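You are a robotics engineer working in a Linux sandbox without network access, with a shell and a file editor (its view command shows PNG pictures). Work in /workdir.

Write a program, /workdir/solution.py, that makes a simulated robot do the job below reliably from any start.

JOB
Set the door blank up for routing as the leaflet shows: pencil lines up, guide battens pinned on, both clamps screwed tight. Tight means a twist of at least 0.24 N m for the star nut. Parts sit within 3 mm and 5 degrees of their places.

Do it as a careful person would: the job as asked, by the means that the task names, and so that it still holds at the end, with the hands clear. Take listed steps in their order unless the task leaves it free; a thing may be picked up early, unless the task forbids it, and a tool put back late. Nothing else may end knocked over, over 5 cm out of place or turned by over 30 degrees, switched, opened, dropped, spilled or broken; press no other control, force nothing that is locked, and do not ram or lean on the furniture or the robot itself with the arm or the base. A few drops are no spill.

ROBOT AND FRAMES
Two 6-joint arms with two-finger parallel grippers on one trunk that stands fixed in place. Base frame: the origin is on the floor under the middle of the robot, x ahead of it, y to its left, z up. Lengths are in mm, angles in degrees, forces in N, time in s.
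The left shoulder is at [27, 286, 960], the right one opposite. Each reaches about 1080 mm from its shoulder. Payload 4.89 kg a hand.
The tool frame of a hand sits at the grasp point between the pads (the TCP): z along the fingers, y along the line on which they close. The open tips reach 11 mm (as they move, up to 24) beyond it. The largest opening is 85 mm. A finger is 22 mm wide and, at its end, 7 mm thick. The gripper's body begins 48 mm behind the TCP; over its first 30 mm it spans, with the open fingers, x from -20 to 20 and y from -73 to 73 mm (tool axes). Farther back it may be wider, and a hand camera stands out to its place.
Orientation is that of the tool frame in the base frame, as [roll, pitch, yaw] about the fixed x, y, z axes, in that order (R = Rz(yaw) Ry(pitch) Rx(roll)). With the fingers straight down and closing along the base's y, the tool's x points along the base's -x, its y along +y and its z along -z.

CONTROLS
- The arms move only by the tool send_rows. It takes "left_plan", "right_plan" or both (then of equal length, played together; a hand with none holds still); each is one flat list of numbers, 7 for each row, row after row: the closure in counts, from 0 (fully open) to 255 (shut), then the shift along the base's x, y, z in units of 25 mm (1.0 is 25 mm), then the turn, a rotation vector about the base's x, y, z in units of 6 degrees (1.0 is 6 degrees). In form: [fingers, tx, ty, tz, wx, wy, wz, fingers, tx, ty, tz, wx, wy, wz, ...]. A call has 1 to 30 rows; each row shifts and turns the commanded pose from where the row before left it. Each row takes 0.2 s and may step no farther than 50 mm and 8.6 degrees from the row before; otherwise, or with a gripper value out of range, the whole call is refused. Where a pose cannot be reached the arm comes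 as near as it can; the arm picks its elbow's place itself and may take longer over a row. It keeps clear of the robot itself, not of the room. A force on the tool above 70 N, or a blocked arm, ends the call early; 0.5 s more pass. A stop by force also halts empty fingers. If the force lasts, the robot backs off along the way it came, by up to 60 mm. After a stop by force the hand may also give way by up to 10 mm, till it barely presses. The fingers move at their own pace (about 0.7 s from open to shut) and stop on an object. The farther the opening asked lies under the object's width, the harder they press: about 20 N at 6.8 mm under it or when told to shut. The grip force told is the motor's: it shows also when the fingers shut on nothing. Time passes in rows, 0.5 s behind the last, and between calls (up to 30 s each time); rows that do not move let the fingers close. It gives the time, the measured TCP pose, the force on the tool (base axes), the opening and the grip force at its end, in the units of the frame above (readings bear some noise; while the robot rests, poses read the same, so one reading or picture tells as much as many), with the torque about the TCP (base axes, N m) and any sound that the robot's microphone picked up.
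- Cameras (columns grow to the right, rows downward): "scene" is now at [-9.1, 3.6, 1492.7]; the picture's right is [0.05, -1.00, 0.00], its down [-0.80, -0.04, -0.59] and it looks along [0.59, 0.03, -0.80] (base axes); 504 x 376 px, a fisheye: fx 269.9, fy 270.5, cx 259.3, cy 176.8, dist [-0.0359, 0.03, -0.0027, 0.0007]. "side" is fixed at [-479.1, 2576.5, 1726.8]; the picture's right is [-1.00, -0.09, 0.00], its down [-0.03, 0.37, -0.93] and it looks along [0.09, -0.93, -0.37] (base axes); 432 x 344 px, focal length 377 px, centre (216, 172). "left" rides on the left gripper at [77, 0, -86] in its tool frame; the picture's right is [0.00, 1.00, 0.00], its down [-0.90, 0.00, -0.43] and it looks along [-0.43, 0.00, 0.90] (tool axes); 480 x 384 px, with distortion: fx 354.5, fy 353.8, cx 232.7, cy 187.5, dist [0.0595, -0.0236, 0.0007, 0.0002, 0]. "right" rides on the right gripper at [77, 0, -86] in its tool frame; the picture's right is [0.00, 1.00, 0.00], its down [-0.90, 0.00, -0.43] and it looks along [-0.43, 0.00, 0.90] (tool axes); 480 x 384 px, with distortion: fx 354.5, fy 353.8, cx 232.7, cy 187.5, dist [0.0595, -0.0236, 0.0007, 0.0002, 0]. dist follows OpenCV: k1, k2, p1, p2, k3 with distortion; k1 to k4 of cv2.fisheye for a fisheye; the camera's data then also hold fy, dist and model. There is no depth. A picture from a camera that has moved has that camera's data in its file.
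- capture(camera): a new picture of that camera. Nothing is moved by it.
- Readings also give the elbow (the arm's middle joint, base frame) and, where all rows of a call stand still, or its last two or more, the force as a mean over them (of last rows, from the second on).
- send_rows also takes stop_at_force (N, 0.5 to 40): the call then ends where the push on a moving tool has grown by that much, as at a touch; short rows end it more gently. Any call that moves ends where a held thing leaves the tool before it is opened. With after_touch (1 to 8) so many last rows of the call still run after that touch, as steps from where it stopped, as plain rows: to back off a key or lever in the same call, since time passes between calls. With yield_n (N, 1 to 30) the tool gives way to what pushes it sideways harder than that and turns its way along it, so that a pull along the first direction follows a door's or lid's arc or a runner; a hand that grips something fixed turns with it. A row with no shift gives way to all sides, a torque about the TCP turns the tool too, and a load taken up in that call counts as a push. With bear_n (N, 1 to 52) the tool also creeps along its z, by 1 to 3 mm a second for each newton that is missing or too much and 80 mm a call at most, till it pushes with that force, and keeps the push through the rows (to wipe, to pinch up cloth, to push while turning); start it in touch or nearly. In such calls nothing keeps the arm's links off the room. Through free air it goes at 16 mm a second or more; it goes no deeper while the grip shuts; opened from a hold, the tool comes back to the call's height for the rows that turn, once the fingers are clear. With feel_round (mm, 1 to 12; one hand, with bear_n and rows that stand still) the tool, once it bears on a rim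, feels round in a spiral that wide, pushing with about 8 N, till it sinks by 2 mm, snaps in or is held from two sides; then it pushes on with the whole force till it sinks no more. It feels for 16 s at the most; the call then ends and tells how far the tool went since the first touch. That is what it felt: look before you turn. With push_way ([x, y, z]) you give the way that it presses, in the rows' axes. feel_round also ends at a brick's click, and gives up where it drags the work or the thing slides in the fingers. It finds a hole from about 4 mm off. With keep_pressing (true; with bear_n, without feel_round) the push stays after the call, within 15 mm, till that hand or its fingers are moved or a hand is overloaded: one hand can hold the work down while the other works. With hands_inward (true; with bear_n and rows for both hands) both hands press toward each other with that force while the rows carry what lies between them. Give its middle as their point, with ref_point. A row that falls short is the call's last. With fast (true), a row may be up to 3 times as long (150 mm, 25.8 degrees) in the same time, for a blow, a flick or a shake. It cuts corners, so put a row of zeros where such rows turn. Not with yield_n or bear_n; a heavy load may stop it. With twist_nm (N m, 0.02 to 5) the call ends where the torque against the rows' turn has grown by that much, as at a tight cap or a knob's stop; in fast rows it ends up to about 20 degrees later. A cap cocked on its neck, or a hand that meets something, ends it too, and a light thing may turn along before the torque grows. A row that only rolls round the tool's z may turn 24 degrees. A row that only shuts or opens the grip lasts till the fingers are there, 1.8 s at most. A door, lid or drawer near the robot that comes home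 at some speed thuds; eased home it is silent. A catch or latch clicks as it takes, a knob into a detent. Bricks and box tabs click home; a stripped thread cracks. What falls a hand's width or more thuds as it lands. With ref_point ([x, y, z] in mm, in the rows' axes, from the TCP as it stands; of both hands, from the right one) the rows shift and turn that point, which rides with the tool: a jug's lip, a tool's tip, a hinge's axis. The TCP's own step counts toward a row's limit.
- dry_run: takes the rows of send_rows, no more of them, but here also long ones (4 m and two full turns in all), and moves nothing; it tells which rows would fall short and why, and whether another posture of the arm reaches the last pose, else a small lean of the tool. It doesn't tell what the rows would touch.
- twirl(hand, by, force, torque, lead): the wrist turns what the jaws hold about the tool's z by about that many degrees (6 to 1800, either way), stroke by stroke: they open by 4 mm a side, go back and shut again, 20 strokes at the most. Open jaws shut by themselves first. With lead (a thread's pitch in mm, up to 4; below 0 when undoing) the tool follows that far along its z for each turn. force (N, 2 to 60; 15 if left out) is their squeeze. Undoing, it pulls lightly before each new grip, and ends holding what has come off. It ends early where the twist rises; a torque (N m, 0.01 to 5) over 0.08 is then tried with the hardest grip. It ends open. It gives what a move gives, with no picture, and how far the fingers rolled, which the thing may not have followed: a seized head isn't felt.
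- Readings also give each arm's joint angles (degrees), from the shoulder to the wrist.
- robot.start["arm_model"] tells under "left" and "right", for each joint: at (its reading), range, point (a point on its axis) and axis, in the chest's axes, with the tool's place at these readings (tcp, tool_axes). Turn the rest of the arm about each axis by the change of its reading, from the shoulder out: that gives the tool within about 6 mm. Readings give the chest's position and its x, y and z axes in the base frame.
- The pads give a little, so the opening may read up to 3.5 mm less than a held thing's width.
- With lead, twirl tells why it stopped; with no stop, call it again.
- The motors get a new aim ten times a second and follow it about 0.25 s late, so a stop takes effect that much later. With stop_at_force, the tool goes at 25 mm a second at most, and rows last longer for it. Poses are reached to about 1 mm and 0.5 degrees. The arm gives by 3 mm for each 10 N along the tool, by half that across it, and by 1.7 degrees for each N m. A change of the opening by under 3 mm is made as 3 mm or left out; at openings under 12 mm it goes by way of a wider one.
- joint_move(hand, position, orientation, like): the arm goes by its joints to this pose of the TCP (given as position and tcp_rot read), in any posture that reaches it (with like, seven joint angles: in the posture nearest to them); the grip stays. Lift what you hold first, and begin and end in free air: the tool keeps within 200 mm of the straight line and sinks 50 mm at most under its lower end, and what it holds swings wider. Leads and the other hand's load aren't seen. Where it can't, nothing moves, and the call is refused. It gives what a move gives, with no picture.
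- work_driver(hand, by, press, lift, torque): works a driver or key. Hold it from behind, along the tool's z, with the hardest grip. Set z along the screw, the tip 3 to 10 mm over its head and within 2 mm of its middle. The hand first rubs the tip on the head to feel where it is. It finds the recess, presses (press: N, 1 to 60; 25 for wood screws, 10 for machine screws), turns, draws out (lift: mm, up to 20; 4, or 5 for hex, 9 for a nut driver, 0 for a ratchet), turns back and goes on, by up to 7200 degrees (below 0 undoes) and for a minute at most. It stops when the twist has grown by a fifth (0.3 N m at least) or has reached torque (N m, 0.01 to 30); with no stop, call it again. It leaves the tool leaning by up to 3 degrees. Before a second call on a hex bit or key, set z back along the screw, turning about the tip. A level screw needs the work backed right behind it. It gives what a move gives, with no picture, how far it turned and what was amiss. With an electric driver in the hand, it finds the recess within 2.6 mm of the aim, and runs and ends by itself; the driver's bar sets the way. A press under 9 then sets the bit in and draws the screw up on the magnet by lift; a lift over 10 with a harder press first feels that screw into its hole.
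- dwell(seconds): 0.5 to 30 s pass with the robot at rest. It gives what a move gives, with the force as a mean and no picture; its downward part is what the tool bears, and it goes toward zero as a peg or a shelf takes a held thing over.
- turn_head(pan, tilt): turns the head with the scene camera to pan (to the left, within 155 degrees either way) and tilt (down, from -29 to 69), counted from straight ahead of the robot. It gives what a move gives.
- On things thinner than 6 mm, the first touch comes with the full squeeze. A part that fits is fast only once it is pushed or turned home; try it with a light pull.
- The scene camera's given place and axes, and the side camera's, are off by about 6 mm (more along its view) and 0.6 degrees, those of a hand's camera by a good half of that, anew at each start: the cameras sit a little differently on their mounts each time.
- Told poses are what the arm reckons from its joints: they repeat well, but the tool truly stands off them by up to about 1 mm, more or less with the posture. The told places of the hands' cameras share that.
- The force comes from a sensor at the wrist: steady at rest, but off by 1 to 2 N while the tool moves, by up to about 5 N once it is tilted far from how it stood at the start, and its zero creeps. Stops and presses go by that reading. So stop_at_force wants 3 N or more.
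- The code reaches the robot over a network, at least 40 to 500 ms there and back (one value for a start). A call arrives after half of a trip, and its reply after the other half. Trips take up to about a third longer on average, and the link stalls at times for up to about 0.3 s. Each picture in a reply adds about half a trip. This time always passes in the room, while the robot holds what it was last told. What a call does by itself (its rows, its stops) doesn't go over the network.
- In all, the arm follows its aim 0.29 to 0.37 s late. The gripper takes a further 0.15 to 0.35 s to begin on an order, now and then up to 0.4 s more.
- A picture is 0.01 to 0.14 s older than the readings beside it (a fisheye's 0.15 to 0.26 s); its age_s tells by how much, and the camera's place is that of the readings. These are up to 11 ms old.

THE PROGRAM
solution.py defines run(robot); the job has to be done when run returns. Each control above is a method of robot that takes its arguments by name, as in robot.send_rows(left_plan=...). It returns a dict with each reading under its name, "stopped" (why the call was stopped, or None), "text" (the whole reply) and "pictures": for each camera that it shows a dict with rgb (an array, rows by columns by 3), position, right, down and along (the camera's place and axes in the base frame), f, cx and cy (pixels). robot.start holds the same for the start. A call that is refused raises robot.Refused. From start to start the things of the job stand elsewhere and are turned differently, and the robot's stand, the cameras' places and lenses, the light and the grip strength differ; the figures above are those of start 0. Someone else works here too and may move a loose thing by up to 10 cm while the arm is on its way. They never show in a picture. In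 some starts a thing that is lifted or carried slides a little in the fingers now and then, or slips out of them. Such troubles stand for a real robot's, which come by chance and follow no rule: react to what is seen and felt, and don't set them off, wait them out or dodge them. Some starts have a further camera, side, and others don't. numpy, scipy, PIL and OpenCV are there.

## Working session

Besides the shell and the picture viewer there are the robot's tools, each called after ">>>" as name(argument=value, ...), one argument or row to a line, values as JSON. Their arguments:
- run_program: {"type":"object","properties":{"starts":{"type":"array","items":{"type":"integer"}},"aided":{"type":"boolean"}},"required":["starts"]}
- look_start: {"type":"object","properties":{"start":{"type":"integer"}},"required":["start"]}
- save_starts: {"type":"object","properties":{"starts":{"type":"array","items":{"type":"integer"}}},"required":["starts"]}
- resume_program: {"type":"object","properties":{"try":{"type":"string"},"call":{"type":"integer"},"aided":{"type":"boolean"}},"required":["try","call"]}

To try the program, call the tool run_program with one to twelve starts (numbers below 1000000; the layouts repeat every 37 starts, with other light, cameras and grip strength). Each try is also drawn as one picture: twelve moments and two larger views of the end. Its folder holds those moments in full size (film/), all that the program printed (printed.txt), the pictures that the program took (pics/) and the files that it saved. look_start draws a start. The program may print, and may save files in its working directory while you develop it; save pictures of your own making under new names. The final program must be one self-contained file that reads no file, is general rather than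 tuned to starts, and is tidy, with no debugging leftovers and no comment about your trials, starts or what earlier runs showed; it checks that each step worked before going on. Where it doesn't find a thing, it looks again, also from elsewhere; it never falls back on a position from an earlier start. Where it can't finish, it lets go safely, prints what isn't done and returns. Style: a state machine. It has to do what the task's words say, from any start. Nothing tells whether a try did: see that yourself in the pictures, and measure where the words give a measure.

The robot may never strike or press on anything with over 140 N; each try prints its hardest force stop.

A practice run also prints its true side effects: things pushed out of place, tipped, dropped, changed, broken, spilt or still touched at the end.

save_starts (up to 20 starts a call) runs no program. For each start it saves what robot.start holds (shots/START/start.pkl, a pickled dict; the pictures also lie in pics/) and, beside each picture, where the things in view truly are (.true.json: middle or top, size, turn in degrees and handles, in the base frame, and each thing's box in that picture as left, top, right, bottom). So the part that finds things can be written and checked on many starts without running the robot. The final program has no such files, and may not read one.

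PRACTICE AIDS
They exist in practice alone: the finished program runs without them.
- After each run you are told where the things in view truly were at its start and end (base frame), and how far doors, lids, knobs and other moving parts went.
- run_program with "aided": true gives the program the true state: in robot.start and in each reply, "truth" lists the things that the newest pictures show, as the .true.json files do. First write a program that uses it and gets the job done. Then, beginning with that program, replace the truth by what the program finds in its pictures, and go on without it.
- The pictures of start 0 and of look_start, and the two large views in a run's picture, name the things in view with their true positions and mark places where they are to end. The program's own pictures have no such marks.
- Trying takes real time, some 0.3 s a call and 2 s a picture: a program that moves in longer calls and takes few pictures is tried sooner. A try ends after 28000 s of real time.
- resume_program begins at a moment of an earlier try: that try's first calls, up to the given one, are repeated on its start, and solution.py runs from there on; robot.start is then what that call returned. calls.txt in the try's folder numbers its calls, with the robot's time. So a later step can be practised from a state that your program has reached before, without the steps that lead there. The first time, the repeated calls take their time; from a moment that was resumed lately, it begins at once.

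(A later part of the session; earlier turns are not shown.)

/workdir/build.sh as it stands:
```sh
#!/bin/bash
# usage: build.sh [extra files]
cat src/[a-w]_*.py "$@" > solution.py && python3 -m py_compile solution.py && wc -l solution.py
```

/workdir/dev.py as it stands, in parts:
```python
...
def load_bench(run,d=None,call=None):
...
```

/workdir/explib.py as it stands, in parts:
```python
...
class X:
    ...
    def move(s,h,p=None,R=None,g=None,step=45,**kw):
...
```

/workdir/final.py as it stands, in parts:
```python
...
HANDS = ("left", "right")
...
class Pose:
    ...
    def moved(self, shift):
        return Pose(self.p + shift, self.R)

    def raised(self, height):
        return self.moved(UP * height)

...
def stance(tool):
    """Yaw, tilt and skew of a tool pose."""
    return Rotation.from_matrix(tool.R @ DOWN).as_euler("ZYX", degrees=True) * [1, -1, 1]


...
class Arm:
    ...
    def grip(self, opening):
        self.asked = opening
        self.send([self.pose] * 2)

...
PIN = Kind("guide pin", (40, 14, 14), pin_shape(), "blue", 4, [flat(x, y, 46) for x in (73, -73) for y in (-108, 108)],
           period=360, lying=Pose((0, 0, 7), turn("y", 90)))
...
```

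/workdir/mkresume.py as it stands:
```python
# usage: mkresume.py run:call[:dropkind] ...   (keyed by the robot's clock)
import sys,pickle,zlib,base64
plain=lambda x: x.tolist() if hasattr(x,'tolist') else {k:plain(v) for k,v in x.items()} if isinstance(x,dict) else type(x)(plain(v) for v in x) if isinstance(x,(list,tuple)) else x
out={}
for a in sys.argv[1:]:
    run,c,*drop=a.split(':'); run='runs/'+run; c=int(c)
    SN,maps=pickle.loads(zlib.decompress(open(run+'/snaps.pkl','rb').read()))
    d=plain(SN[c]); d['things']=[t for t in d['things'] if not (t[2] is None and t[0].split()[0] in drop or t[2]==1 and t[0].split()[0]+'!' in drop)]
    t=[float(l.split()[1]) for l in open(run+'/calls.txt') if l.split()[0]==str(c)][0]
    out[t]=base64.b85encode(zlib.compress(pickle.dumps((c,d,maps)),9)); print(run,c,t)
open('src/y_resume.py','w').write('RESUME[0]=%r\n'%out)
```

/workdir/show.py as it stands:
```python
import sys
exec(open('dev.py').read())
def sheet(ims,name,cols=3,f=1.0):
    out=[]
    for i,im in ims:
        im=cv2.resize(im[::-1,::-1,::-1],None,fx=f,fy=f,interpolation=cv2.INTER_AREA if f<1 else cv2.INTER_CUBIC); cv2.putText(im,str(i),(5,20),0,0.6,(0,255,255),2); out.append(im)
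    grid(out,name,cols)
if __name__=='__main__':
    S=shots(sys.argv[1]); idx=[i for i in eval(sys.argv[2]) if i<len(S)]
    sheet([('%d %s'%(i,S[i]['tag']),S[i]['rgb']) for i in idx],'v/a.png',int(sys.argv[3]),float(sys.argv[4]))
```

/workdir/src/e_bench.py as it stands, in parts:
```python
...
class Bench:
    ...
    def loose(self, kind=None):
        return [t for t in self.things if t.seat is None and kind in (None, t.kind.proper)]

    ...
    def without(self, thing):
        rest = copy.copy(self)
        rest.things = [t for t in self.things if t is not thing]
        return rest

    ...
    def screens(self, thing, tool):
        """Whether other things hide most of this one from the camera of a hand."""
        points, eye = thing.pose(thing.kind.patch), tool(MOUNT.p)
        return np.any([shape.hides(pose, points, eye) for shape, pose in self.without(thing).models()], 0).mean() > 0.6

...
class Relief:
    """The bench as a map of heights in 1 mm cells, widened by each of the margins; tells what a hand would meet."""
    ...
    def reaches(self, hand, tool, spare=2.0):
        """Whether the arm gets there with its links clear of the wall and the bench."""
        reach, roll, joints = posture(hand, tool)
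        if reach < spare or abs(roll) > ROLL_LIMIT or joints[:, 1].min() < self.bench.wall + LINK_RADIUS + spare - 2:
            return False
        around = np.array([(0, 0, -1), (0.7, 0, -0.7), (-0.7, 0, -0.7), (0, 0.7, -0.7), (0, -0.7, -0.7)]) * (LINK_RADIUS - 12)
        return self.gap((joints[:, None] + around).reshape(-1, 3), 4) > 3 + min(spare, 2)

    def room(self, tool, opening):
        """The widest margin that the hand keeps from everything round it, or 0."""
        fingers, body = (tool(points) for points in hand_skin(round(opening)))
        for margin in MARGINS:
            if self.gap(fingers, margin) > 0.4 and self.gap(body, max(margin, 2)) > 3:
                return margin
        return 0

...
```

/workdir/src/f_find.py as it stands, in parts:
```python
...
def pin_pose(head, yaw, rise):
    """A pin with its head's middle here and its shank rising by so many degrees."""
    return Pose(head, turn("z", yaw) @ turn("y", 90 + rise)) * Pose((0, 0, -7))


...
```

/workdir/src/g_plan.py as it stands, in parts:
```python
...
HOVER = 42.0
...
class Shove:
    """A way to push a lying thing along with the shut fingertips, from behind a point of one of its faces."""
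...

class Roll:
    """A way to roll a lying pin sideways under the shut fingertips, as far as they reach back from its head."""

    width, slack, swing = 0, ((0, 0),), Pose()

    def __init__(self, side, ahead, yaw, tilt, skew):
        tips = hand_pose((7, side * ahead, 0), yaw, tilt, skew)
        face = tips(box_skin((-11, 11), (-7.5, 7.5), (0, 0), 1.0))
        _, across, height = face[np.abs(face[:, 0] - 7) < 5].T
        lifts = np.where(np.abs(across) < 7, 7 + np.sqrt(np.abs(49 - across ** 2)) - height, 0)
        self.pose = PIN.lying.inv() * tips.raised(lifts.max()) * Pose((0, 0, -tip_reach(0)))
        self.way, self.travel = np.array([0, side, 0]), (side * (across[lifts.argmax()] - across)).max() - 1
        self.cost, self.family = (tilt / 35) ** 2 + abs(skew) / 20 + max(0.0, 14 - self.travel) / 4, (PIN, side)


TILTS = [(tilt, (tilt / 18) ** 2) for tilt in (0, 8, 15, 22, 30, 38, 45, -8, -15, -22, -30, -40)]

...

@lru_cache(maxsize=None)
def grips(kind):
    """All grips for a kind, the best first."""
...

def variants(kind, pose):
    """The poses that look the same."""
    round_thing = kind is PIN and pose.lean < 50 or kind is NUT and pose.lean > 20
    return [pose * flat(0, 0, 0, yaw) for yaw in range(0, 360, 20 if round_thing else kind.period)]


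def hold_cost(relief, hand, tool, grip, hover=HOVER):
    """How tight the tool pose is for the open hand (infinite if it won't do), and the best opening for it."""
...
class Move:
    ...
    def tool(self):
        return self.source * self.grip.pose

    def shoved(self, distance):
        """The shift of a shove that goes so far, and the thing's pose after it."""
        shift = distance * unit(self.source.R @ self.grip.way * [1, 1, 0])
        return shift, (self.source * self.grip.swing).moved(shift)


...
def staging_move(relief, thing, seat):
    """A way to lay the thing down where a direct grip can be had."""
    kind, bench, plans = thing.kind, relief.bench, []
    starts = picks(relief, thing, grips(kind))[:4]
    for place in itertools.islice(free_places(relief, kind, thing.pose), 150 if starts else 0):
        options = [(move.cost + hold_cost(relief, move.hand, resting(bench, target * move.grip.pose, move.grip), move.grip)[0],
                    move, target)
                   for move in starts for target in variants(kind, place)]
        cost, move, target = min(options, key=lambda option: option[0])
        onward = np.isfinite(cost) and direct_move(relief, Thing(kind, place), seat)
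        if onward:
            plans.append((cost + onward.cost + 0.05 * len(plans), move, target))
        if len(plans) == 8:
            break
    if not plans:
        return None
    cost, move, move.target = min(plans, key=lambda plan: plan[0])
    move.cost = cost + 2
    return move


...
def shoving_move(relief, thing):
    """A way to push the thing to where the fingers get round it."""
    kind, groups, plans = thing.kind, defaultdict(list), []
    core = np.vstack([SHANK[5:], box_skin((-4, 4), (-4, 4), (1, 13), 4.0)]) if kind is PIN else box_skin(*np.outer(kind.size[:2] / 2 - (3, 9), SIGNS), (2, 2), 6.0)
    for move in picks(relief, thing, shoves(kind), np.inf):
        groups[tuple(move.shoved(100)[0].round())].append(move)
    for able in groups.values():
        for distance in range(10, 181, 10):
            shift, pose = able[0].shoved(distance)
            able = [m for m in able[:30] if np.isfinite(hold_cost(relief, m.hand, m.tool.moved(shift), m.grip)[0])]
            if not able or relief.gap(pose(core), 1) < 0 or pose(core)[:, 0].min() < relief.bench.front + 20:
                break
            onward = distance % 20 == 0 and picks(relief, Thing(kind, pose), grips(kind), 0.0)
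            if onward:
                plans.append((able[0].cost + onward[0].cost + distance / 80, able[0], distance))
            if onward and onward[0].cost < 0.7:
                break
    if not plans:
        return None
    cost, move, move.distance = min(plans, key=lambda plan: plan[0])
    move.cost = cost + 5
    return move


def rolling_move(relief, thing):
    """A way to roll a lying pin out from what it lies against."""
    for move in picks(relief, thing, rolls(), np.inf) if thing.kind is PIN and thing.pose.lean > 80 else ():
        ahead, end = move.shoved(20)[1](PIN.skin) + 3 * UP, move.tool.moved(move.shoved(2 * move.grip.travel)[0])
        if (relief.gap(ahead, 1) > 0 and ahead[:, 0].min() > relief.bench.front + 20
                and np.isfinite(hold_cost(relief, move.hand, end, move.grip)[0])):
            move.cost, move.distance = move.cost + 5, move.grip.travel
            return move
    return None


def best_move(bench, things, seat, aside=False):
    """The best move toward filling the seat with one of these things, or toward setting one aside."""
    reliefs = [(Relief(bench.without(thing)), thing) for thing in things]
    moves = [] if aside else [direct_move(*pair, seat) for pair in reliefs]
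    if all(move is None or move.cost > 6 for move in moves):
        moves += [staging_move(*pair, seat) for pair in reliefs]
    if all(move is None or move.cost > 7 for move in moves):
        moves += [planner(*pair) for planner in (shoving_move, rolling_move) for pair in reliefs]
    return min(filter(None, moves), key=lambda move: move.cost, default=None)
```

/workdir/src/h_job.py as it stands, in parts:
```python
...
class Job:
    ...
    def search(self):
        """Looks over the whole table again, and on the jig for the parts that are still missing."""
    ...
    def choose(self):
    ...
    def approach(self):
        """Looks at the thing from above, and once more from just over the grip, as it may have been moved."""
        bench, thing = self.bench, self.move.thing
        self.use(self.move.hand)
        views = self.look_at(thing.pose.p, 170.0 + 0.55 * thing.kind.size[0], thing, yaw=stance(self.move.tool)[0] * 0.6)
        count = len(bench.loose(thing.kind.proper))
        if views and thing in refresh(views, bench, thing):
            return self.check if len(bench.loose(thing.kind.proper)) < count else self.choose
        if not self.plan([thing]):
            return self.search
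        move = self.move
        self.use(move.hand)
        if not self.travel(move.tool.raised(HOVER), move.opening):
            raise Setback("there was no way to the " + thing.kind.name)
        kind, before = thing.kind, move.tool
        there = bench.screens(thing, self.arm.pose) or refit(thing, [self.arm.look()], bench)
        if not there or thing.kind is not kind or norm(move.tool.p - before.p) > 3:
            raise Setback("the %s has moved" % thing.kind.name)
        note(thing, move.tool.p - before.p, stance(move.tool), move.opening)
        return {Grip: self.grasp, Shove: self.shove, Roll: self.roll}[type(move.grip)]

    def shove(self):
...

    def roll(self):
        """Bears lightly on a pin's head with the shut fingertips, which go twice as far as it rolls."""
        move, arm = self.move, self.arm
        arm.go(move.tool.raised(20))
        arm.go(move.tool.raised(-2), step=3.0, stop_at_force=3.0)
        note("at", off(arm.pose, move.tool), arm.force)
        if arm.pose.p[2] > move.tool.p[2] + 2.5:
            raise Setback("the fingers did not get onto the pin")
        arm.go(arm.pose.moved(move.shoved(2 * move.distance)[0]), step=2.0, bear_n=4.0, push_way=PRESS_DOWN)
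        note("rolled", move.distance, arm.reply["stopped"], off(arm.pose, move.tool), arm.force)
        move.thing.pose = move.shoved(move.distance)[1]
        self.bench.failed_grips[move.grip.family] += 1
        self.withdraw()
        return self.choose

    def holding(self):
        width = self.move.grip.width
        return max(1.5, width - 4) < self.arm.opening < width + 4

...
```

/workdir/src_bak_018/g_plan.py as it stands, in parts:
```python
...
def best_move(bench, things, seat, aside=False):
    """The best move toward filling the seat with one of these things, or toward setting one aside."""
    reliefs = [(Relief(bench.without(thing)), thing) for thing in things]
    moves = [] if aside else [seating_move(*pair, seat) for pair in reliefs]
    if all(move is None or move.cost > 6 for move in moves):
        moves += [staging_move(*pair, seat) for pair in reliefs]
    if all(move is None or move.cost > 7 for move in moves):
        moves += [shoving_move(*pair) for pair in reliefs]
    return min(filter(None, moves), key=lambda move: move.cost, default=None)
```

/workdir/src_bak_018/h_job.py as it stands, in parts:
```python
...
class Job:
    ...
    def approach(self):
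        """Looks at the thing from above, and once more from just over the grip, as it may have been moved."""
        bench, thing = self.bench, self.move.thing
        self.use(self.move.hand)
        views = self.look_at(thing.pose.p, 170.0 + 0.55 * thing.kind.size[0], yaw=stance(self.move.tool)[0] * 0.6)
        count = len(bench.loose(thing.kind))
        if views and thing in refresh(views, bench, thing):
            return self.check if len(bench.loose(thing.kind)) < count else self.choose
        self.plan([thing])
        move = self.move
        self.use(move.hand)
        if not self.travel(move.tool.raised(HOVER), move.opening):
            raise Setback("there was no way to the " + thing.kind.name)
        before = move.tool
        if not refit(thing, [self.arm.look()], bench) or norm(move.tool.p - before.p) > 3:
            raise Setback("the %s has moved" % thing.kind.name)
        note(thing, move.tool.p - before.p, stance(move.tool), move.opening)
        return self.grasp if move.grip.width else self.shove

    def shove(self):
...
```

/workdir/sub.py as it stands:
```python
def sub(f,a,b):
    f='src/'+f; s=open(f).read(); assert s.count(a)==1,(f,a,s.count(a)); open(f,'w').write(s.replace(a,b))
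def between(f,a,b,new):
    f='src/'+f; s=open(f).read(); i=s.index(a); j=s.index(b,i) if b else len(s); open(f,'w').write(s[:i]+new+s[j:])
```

```bash
cd /workdir && cat > e1.py <<'EOF'
from sub import *
between('g_plan.py','class Roll:','TILTS = [(tilt','')
between('g_plan.py','@lru_cache(maxsize=None)\ndef rolls','def variants(kind','')
between('g_plan.py','def rolling_move','def best_move(','')
sub('g_plan.py','moves += [planner(*pair) for planner in (shoving_move, rolling_move) for pair in reliefs]','moves += [shoving_move(*pair) for pair in reliefs]')
sub('h_job.py','''        return {Grip: self.grasp, Shove: self.shove, Roll: self.roll}[type(move.grip)]
''','''        return self.grasp if move.grip.width else self.shove
''')
between('h_job.py','    def roll(self):','    def holding(self):','')
sub('g_plan.py','''    """A way to push the thing to where the fingers get round it."""''','''    """A way to push the thing to where the fingers get round it, else as far as it can be pushed."""''')
sub('g_plan.py','''            if onward:
                plans.append((able[0].cost + onward[0].cost + distance / 80, able[0], distance))
''','''            plans.append((able[0].cost + (onward[0].cost + distance / 80 if onward else 30 - distance / 12), able[0], distance))
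''')
EOF
python3 e1.py; cat > t49.py <<'EOF'
exec(open('dev.py').read())
import time
R='runs/029_start146'
for c in (325,343,361,367,386):
    b=load_bench(R,call=c); t=b.loose(PIN)[0]
    for n in range(5):
        t0=time.time(); m=best_move(b,[t],PIN.seats[2])
        if m is None: print('FAIL'); break
        print(c,t.pose,type(m.grip).__name__,m.hand,'%.1f'%m.cost,stance(m.tool).round(),m.distance,m.distance and m.shoved(m.distance)[0].round(),m.grip.width,b.screens(t,m.tool.raised(HOVER)),'%.0fs'%(time.time()-t0))
        if not m.distance: break
        t.pose=m.shoved(m.distance)[1]; b.failed_grips[m.grip.family]+=1
EOF
python3 t49.py
```

```text
325 (952.2, 54.2, 747.4; yaw 73.21, lean 90.00) Shove left 38.9 [  7.  -0. -32.] 40 [  5. -40.   0.] 0 True 3s
325 (963.1, 14.0, 747.4; yaw 97.21, lean 90.00) Shove left 14.9 [ -5.  15. -14.] 60 [ 5. 60. -0.] 0 True 2s
325 (968.1, 73.8, 747.4; yaw 85.21, lean 90.00) Grip left 6.2 [-5. 15. -0.] None None 40 True 0s
343 (951.5, 54.2, 747.6; yaw 74.76, lean 90.00) Shove left 39.4 [  9.  -0. -32.] 40 [  6. -40.   0.] 0 True 2s
343 (963.4, 14.4, 747.6; yaw 98.76, lean 90.00) Shove left 15.7 [ -3.  15. -22.] 60 [ 3. 60. -0.] 0 False 3s
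343 (966.8, 74.3, 747.6; yaw 86.76, lean 90.00) Grip left 6.2 [-3. 15. -0.] None None 40 True 0s
361 (953.2, 54.1, 747.5; yaw 80.91, lean 90.00) Grip left 10.5 [-9. 15. -0.] None None 14 True 2s
367 (952.4, 54.0, 747.3; yaw 75.50, lean 90.00) Shove left 38.6 [ 10.  -0. -32.] 50 [  8. -49.  -0.] 0 True 2s
367 (966.4, 4.4, 747.3; yaw 99.50, lean 90.00) Shove left 15.6 [ -2.  15. -22.] 80 [ 3. 80.  0.] 0 False 3s
367 (969.9, 84.4, 747.3; yaw 87.50, lean 90.00) Grip left 6.2 [-2. 15. -0.] None None 40 True 0s
386 (951.3, 54.2, 747.5; yaw 73.97, lean 90.00) Shove left 39.4 [  8.  -0. -32.] 40 [  6. -40.  -0.] 0 True 2s
386 (962.7, 14.2, 747.5; yaw 97.97, lean 90.00) Shove left 15.7 [ -4.  15. -22.] 60 [ 4. 60.  0.] 0 True 2s
386 (966.9, 74.1, 747.5; yaw 85.97, lean 90.00) Grip left 6.2 [-4. 15. -0.] None None 40 True 0s
```

```bash
cd /workdir && cat > e1.py <<'EOF'
from sub import *
sub('g_plan.py','''            plans.append((able[0].cost + (onward[0].cost + distance / 80 if onward else 30 - distance / 12), able[0], distance))
''','''            outlook = onward[0].cost if onward else 30 - min(distance, 60) / 6
            plans.append((able[0].cost + outlook + distance / 80, able[0], distance))
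''')
sub('g_plan.py','else as far as it can be pushed."""','else a good way from where it lies."""')
EOF
python3 e1.py; python3 mkresume.py 029_start146:325 && ./build.sh src/x_exp.py src/y_resume.py
```

```text
runs/029_start146 325 623.8
2193 solution.py
```

>>> resume_program(
  try="029_start146",
  call=325,
  aided=true,
)

```text
start 146: the program ran to its end; ended at 908 s after 130 calls; force stops 0; side effects: none; picture: runs/030_start146/film.png
truly, at the start (base frame, mm): door blank middle [865.0, 256.0, 768.0], turned 4.0 degrees; guide pin middle [754.0, 479.0, 747.0], turned 50.0 degrees; guide pin middle [630.0, 237.0, 747.0], turned 153.0 degrees; backing strip middle [659.0, 79.0, 749.0], turned -89.0 degrees; long guide batten middle [926.0, -269.0, 748.0], turned 5.0 degrees; short guide batten middle [886.0, -381.0, 748.0], turned -82.0 degrees; clamp bar middle [937.0, -560.0, 746.0], turned -10.0 degrees; backing strip middle [664.0, -175.0, 749.0], turned -89.0 degrees; long guide batten middle [832.0, -324.0, 748.0], turned -2.0 degrees; short guide batten middle [893.0, -489.0, 748.0], turned -98.0 degrees; clamp bar middle [768.0, -555.0, 746.0], turned -174.0 degrees; star nut middle [737.0, -489.0, 750.0], turned -7.0 degrees; star nut middle [700.0, -411.0, 750.0], turned 55.0 degrees; guide pin block middle [670.0, 315.0, 751.0], turned -90.0 degrees
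truly, at the end (base frame, mm): door blank middle [840.0, -40.0, 779.0], turned 90.0 degrees; guide pin middle [913.0, -148.0, 795.0], turned 46.0 degrees; guide pin middle [913.0, 68.0, 795.0], turned 120.0 degrees; backing strip middle [783.0, -40.0, 764.0], turned -90.0 degrees; long guide batten middle [767.0, -40.0, 793.0], turned 90.0 degrees; short guide batten middle [840.0, -148.0, 793.0], turned -90.0 degrees; clamp bar middle [937.0, -560.0, 746.0], turned -10.0 degrees; backing strip middle [897.0, -40.0, 764.0], turned -90.0 degrees; long guide batten middle [913.0, -40.0, 793.0], turned 90.0 degrees; short guide batten middle [840.0, 68.0, 793.0], turned -90.0 degrees; clamp bar middle [768.0, -555.0, 746.0], turned -174.0 degrees; star nut middle [737.0, -489.0, 750.0], turned -7.0 degrees; star nut middle [700.0, -411.0, 750.0], turned 55.0 degrees
truly, parts that move: green box right inner wall turns from 90 (shut) to 0 (open) degrees: 0 at the start, 0 to 0 on the way, 0 at the end
Gave up: no grip was found for a guide pin
Not done: 1 x guide pin
Not done: 2 x clamp bar
Not done: 2 x star nut
seated 10 calls 455 real 413 [] caught 0
```

```bash
cd /workdir && cat runs/030_start146/log.txt | cut -c1-700
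```

```text
[choose@326] left guide pin at (952.2, 54.2, 747.4; yaw 73.21, lean 90.00) 0 [7.21 -0. -32. ] cost 36.1 None; [approach] #0; guide pin at (952.5, 54.1, 747.4; yaw 75.44, lean 90.00) [0. 0. 0.] [9.44 -0. -32. ] 0; [shove] at [0.6 0.7 0.6][0.28 0.15 0.26] [0.6 1.3 -0.2]; shoved 180 24 50 True 54.66 [0.7 1.6 -0.7]; 
[choose@335] right guide pin at (966.6, 4.3, 747.4; yaw 99.44, lean 90.00) 0 [-2.56 15. 20. ] cost 15.3 None; [approach] #1; 
[choose@338] NO GRIP; [search] #2; #3; #4; #5; #6; #7; #8; #9; 740.47 -659.00 596.00 17; 
[choose@356] NO GRIP; [search] #10; #11; #12; #13; #14; #15; #16; #17; 740.47 -659.00 596.00 17; 
[choose@374] NO GRIP; [search] #18; #19; #20; #21; #22; #23; #24; #25; 740.47 -659.00 596.00 17; 
[choose@392] NO GRIP; [search] #26; #27; #28; #29; #30; #31; #32; #33; 740.47 -659.00 596.00 17; 
[choose@410] NO GRIP; [search] #34; #35; #36; #37; #38; #39; #40; #41; 740.47 -659.00 596.00 17; 
[choose@428] right guide pin at (951.2, 27.6, 747.4; yaw 89.28, lean 90.00) 0 [-0.72 8. 32. ] cost 42.5 None; [approach] #42; [check] #43; #44; SIGHT guide pin 0 (950.8, 27.6, 747.5; yaw 84.71, lean 90.00) [0.73]; 
[choose@435] NO GRIP; [search] #45; #46; #47; #48; #49; #50; #51; #52; 740.47 -659.00 596.00 17; 
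[choose@453] NO GRIP; [give_up] [park] [report]
```

```bash
cd /workdir && python3 - <<'EOF'
import glob,re
for f in sorted(glob.glob('runs/0[12]*/log.txt')):
    for l in open(f).read().split('\n'):
        m=re.match(r'\[choose@(\d+)\] (\w+) guide pin at (\(.*?\)) \d (\[.*?\]) cost ([\d.]+)',l)
        if m and float(m[5])>5:
            w=re.search(r'(\[[^\]]*\] [\d.]+); \[(grasp|shove)\]',l); wd=re.search(r'width ([\d.]+)',l); sh=re.search(r'shoved ([^\[]*)',l); sb=re.search(r'SETBACK ([^;]*)',l)
            print(f[5:-8],m[1],m[2][0],m[3],m[5],w and w[1],wd and wd[1],sh and sh[1],sb and sb[1][:30])
EOF
python3 show.py runs/030_start146 '[0,1,42,43,44]' 3 1.0
```

```text
027_start1 292 l (707.2, 263.4, 747.5; yaw 62.91, lean 90.00) 5.5 [-26.14 -0. 0. ] 58 40.00 None None
027_start18 318 l (966.6, 130.9, 747.5; yaw -73.82, lean 90.00) 6.7 [7.42 8. 0. ] 58 40.00 None None
027_start23 299 l (724.4, 95.1, 746.3; yaw -96.83, lean 90.00) 7.2 [-10.44 8. 0. ] 25 0.00 None the grip on the guide pin miss
027_start23 309 l (725.3, 95.2, 746.6; yaw -100.44, lean 90.00) 7.7 [-4.57 -0. 0. ] 25 0.00 None the grip on the guide pin miss
027_start23 319 l (726.5, 95.8, 746.6; yaw -94.57, lean 90.00) 7.7 [-4.06 -0. 0. ] 32 0.00 None the grip on the guide pin miss
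027_start23 329 l (726.9, 95.4, 746.5; yaw -94.06, lean 90.00) 7.9 [-4.26 8. 0. ] 32 14.00 None None
027_start25 324 l (728.2, 98.5, 747.0; yaw -86.30, lean 90.00) 7.7 [5.06 8. 0. ] 32 14.00 None None
027_start27 280 l (711.0, 351.0, 747.5; yaw -54.04, lean 90.00) 5.7 [-53.45 -0. 0. ] 25 13.90 None None
027_start27 319 l (841.0, 166.5, 747.5; yaw 168.74, lean 90.00) 7.5 [78.8 -0. 0. ] 32 13.90 None None
027_start27 362 l (766.5, 173.8, 747.5; yaw -99.59, lean 90.00) 5.5 [-97.72 -0. 0. ] 24 5.50 None None
027_start30 266 l (945.1, 390.4, 747.0; yaw 169.55, lean 90.00) 5.2 [80.03 -0. 0. ] 32 14.00 None None
027_start30 305 r (724.6, 75.8, 747.1; yaw -76.95, lean 90.00) 8.5 [9.86 -0. 0. ] 32 14.00 None None
027_start31 306 l (875.2, 166.4, 747.0; yaw 177.57, lean 90.00) 7.4 [87.66 -0. 0. ] 32 0.00 None the grip on the guide pin miss
027_start31 316 l (875.1, 165.6, 746.9; yaw 177.66, lean 90.00) 7.7 [-93.03 -0. 0. ] 32 0.00 None the grip on the guide pin miss
027_start31 326 l (876.0, 165.4, 747.1; yaw 176.97, lean 90.00) 7.7 [87.27 -8. 0. ] 32 14.00 None None
027_start31 381 l (954.6, 105.9, 747.1; yaw 69.44, lean 90.00) 15.0 [3.07 7. -20. ] 0 None 180 24 20 True 25.69  None
027_start31 391 l (961.6, 83.8, 747.2; yaw 93.07, lean 90.00) 7.2 [5.96 7. -20. ] 0 None 180 24 20 True 24.89  None
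027_start31 401 l (964.6, 70.8, 747.1; yaw 95.96, lean 90.00) 9.5 None None None the guide pin has moved 
027_start31 407 l (958.9, 77.8, 747.0; yaw 79.94, lean 90.00) 11.9 None None None the guide pin has moved 
027_start31 413 l (959.1, 78.0, 747.0; yaw 79.74, lean 90.00) 13.4 None None None the guide pin has moved 
027_start31 419 l (958.9, 77.9, 747.1; yaw 79.55, lean 90.00) 14.9 [2.42 7. -20. ] 0 None 180 12 20 True 22.74  None
027_start31 429 l (962.5, 60.0, 747.1; yaw 92.42, lean 90.00) 13.8 [-177.82 -15. -0. ] 32 14.00 None None
029_start111 280 l (626.4, 347.9, 747.2; yaw 97.15, lean 90.00) 5.2 [11.25 -0. 0. ] 32 14.10 None None
029_start111 319 l (629.2, 267.0, 747.1; yaw -78.34, lean 90.00) 5.5 [12.04 -0. 0. ] 58 40.00 None None
029_start113 286 l (772.4, 174.3, 747.9; yaw -4.89, lean 90.00) 5.7 [-96.26 -0. 0. ] 32 13.50 None None
029_start115 290 l (810.9, 252.8, 747.3; yaw 25.36, lean 90.00) 5.3 [-66.44 -0. 0. ] 58 40.00 None None
029_start118 306 l (737.4, 168.3, 746.6; yaw 45.49, lean 90.00) 5.3 [-43.87 -0. 0. ] 58 40.00 None None
029_start126 307 l (726.6, 62.5, 747.3; yaw 96.95, lean 90.00) 7.8 [7.32 -0. 0. ] 32 13.90 None None
029_start130 318 l (792.1, 166.2, 747.7; yaw -16.48, lean 90.00) 9.7 [-105.56 8. 0. ] 25 0.00 None the grip on the guide pin miss
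029_start130 328 l (792.2, 166.5, 747.6; yaw -15.56, lean 90.00) 9.5 [-93.73 7. 0. ] 0 None 180 12 80 True 84.97  None
029_start132 288 l (612.5, 284.5, 746.6; yaw 73.43, lean 90.00) 5.2 [74.66 -38. 0. ] 32 14.00 None None
029_start146 361 l (953.2, 54.1, 747.5; yaw 80.91, lean 90.00) 10.5 None None None None
029_start147 337 l (722.7, 166.4, 747.6; yaw 90.81, lean 90.00) 6.5 [1.94 15. -0. ] 32 13.90 None None
```

```bash
cd /workdir && cat > t54.py <<'EOF'
exec(open('dev.py').read())
R='runs/029_start146'
b=load_bench(R,call=367); t=b.loose(PIN)[0]; rel=Relief(b.without(t))
SS=[]
for (pt,inw) in (((14,0,1.5),180),((14,0,6),180),((0,0,9.7),0)):
  for steer in (0,12):
    for aside in (6,8,9.5,11,13,-6,-8,-9.5,-11,-13):
      for sign in (1,-1):
        for tilt in (0,4,8,12,16,22,-4,-8,-12,-16,-22):
          for skew in (0,14,22,30,38,-14,-22,-30,-38):
            SS.append(((pt[2],inw,steer,aside,tilt*sign,skew),Shove(PIN,np.array(pt),inw,steer,aside,sign*90,tilt,sign*skew))) if sign==1 else None
for y,yaw in ((61,77),(35,88),(35,78),(0,88),(-40,88)):
    pose=pin_pose((951.2+(90-yaw)*.2,y,747.4),yaw,0); out=[]
    for c,g in SS:
        tool=pose*g.pose; way=pose.R@g.way
        for h in HANDS:
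            if rel.reaches(h,tool) and rel.room(tool,0):
                d=0
                while d<120 and np.isfinite(hold_cost(rel,h,tool.moved((d+10)*way),g)[0]): d+=10
                out.append((d,-abs(c[3]),rel.room(tool,0),h,c,g.central,stance(tool).round(),way[:2]))
    print(y,yaw,len(out))
    for o in sorted(out,key=lambda o:o[:3],reverse=True)[:7]: print('  ',*o)
EOF
python3 t54.py
```

```text
61 77 84
   80 -13 4 left (1.5, 180, 12, 13, 8, -38) False [ -1.   8. -38.] [-0.02 -1.  ]
   80 -13 4 left (6, 180, 12, 13, 8, -38) False [ -1.   8. -38.] [-0.02 -1.  ]
   70 -13 4 left (1.5, 180, 12, 13, 8, -30) False [ -1.   8. -30.] [-0.02 -1.  ]
   70 -13 4 left (6, 180, 12, 13, 8, -30) False [ -1.   8. -30.] [-0.02 -1.  ]
   50 -9.5 4 left (6, 180, 12, 9.5, 4, -38) True [ -1.   4. -38.] [-0.02 -1.  ]
   50 -11 8 left (6, 180, 12, 11, 4, -38) False [ -1.   4. -38.] [-0.02 -1.  ]
   50 -11 4 left (1.5, 180, 12, 11, 4, -38) False [ -1.   4. -38.] [-0.02 -1.  ]
35 88 34
   40 -13 4 right (9.7, 0, 0, -13, -12, -38) False [178. -12. -38.] [0.03 1.  ]
   30 -9.5 2 right (9.7, 0, 0, -9.5, -12, -38) False [178. -12. -38.] [0.03 1.  ]
   30 -11 2 right (9.7, 0, 0, -11, -12, -38) False [178. -12. -38.] [0.03 1.  ]
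   20 -8 2 right (9.7, 0, 0, -8, -8, -38) True [178.  -8. -38.] [0.03 1.  ]
   20 -9.5 4 right (9.7, 0, 0, -9.5, -8, -38) True [178.  -8. -38.] [0.03 1.  ]
   20 -11 4 right (9.7, 0, 0, -11, -8, -38) False [178.  -8. -38.] [0.03 1.  ]
   20 -11 2 right (9.7, 0, 0, -11, -12, -30) False [178. -12. -30.] [0.03 1.  ]
35 78 88
   40 -6 2 right (9.7, 0, 12, -6, -12, -38) True [180. -12. -38.] [0. 1.]
   40 -11 4 left (6, 180, 0, 11, 12, -22) False [-12.  12. -22.] [-0.21 -0.98]
   40 -11 4 left (6, 180, 0, 11, 12, -30) False [-12.  12. -30.] [-0.21 -0.98]
   30 -8 4 right (9.7, 0, 12, -8, -12, -38) True [180. -12. -38.] [0. 1.]
   30 -9.5 4 right (9.7, 0, 12, -9.5, -12, -38) False [180. -12. -38.] [0. 1.]
   30 -9.5 2 left (6, 180, 0, 9.5, 12, -38) True [-12.  12. -38.] [-0.21 -0.98]
   30 -9.5 2 right (9.7, 0, 12, -9.5, -16, -38) False [180. -16. -38.] [0. 1.]
0 88 49
   120 -13 2 right (6, 180, 12, 13, 16, 22) False [10. 16. 22.] [ 0.17 -0.98]
   90 -13 2 right (6, 180, 12, 13, 16, 30) False [10. 16. 30.] [ 0.17 -0.98]
   80 -13 1 right (1.5, 180, 12, 13, 16, 30) False [10. 16. 30.] [ 0.17 -0.98]
   70 -11 1 right (6, 180, 12, 11, 16, 38) False [10. 16. 38.] [ 0.17 -0.98]
   70 -13 2 right (6, 180, 12, 13, 16, 38) False [10. 16. 38.] [ 0.17 -0.98]
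   60 -11 2 right (9.7, 0, 0, -11, -12, -30) False [178. -12. -30.] [0.03 1.  ]
   60 -13 4 right (6, 180, 0, 13, 12, 22) False [-2. 12. 22.] [-0.03 -1.  ]
-40 88 72
   120 -11 1 right (6, 180, 12, 11, 12, 22) False [10. 12. 22.] [ 0.17 -0.98]
   120 -11 1 right (6, 180, 12, 11, 12, 30) False [10. 12. 30.] [ 0.17 -0.98]
   120 -13 2 right (6, 180, 12, 13, 12, 22) False [10. 12. 22.] [ 0.17 -0.98]
   120 -13 2 right (6, 180, 12, 13, 12, 30) False [10. 12. 30.] [ 0.17 -0.98]
   120 -13 2 right (6, 180, 12, 13, 16, 22) False [10. 16. 22.] [ 0.17 -0.98]
   120 -13 2 right (6, 180, 12, 13, 16, 30) False [10. 16. 30.] [ 0.17 -0.98]
   120 -13 1 right (1.5, 180, 12, 13, 12, 22) False [10. 12. 22.] [ 0.17 -0.98]
```

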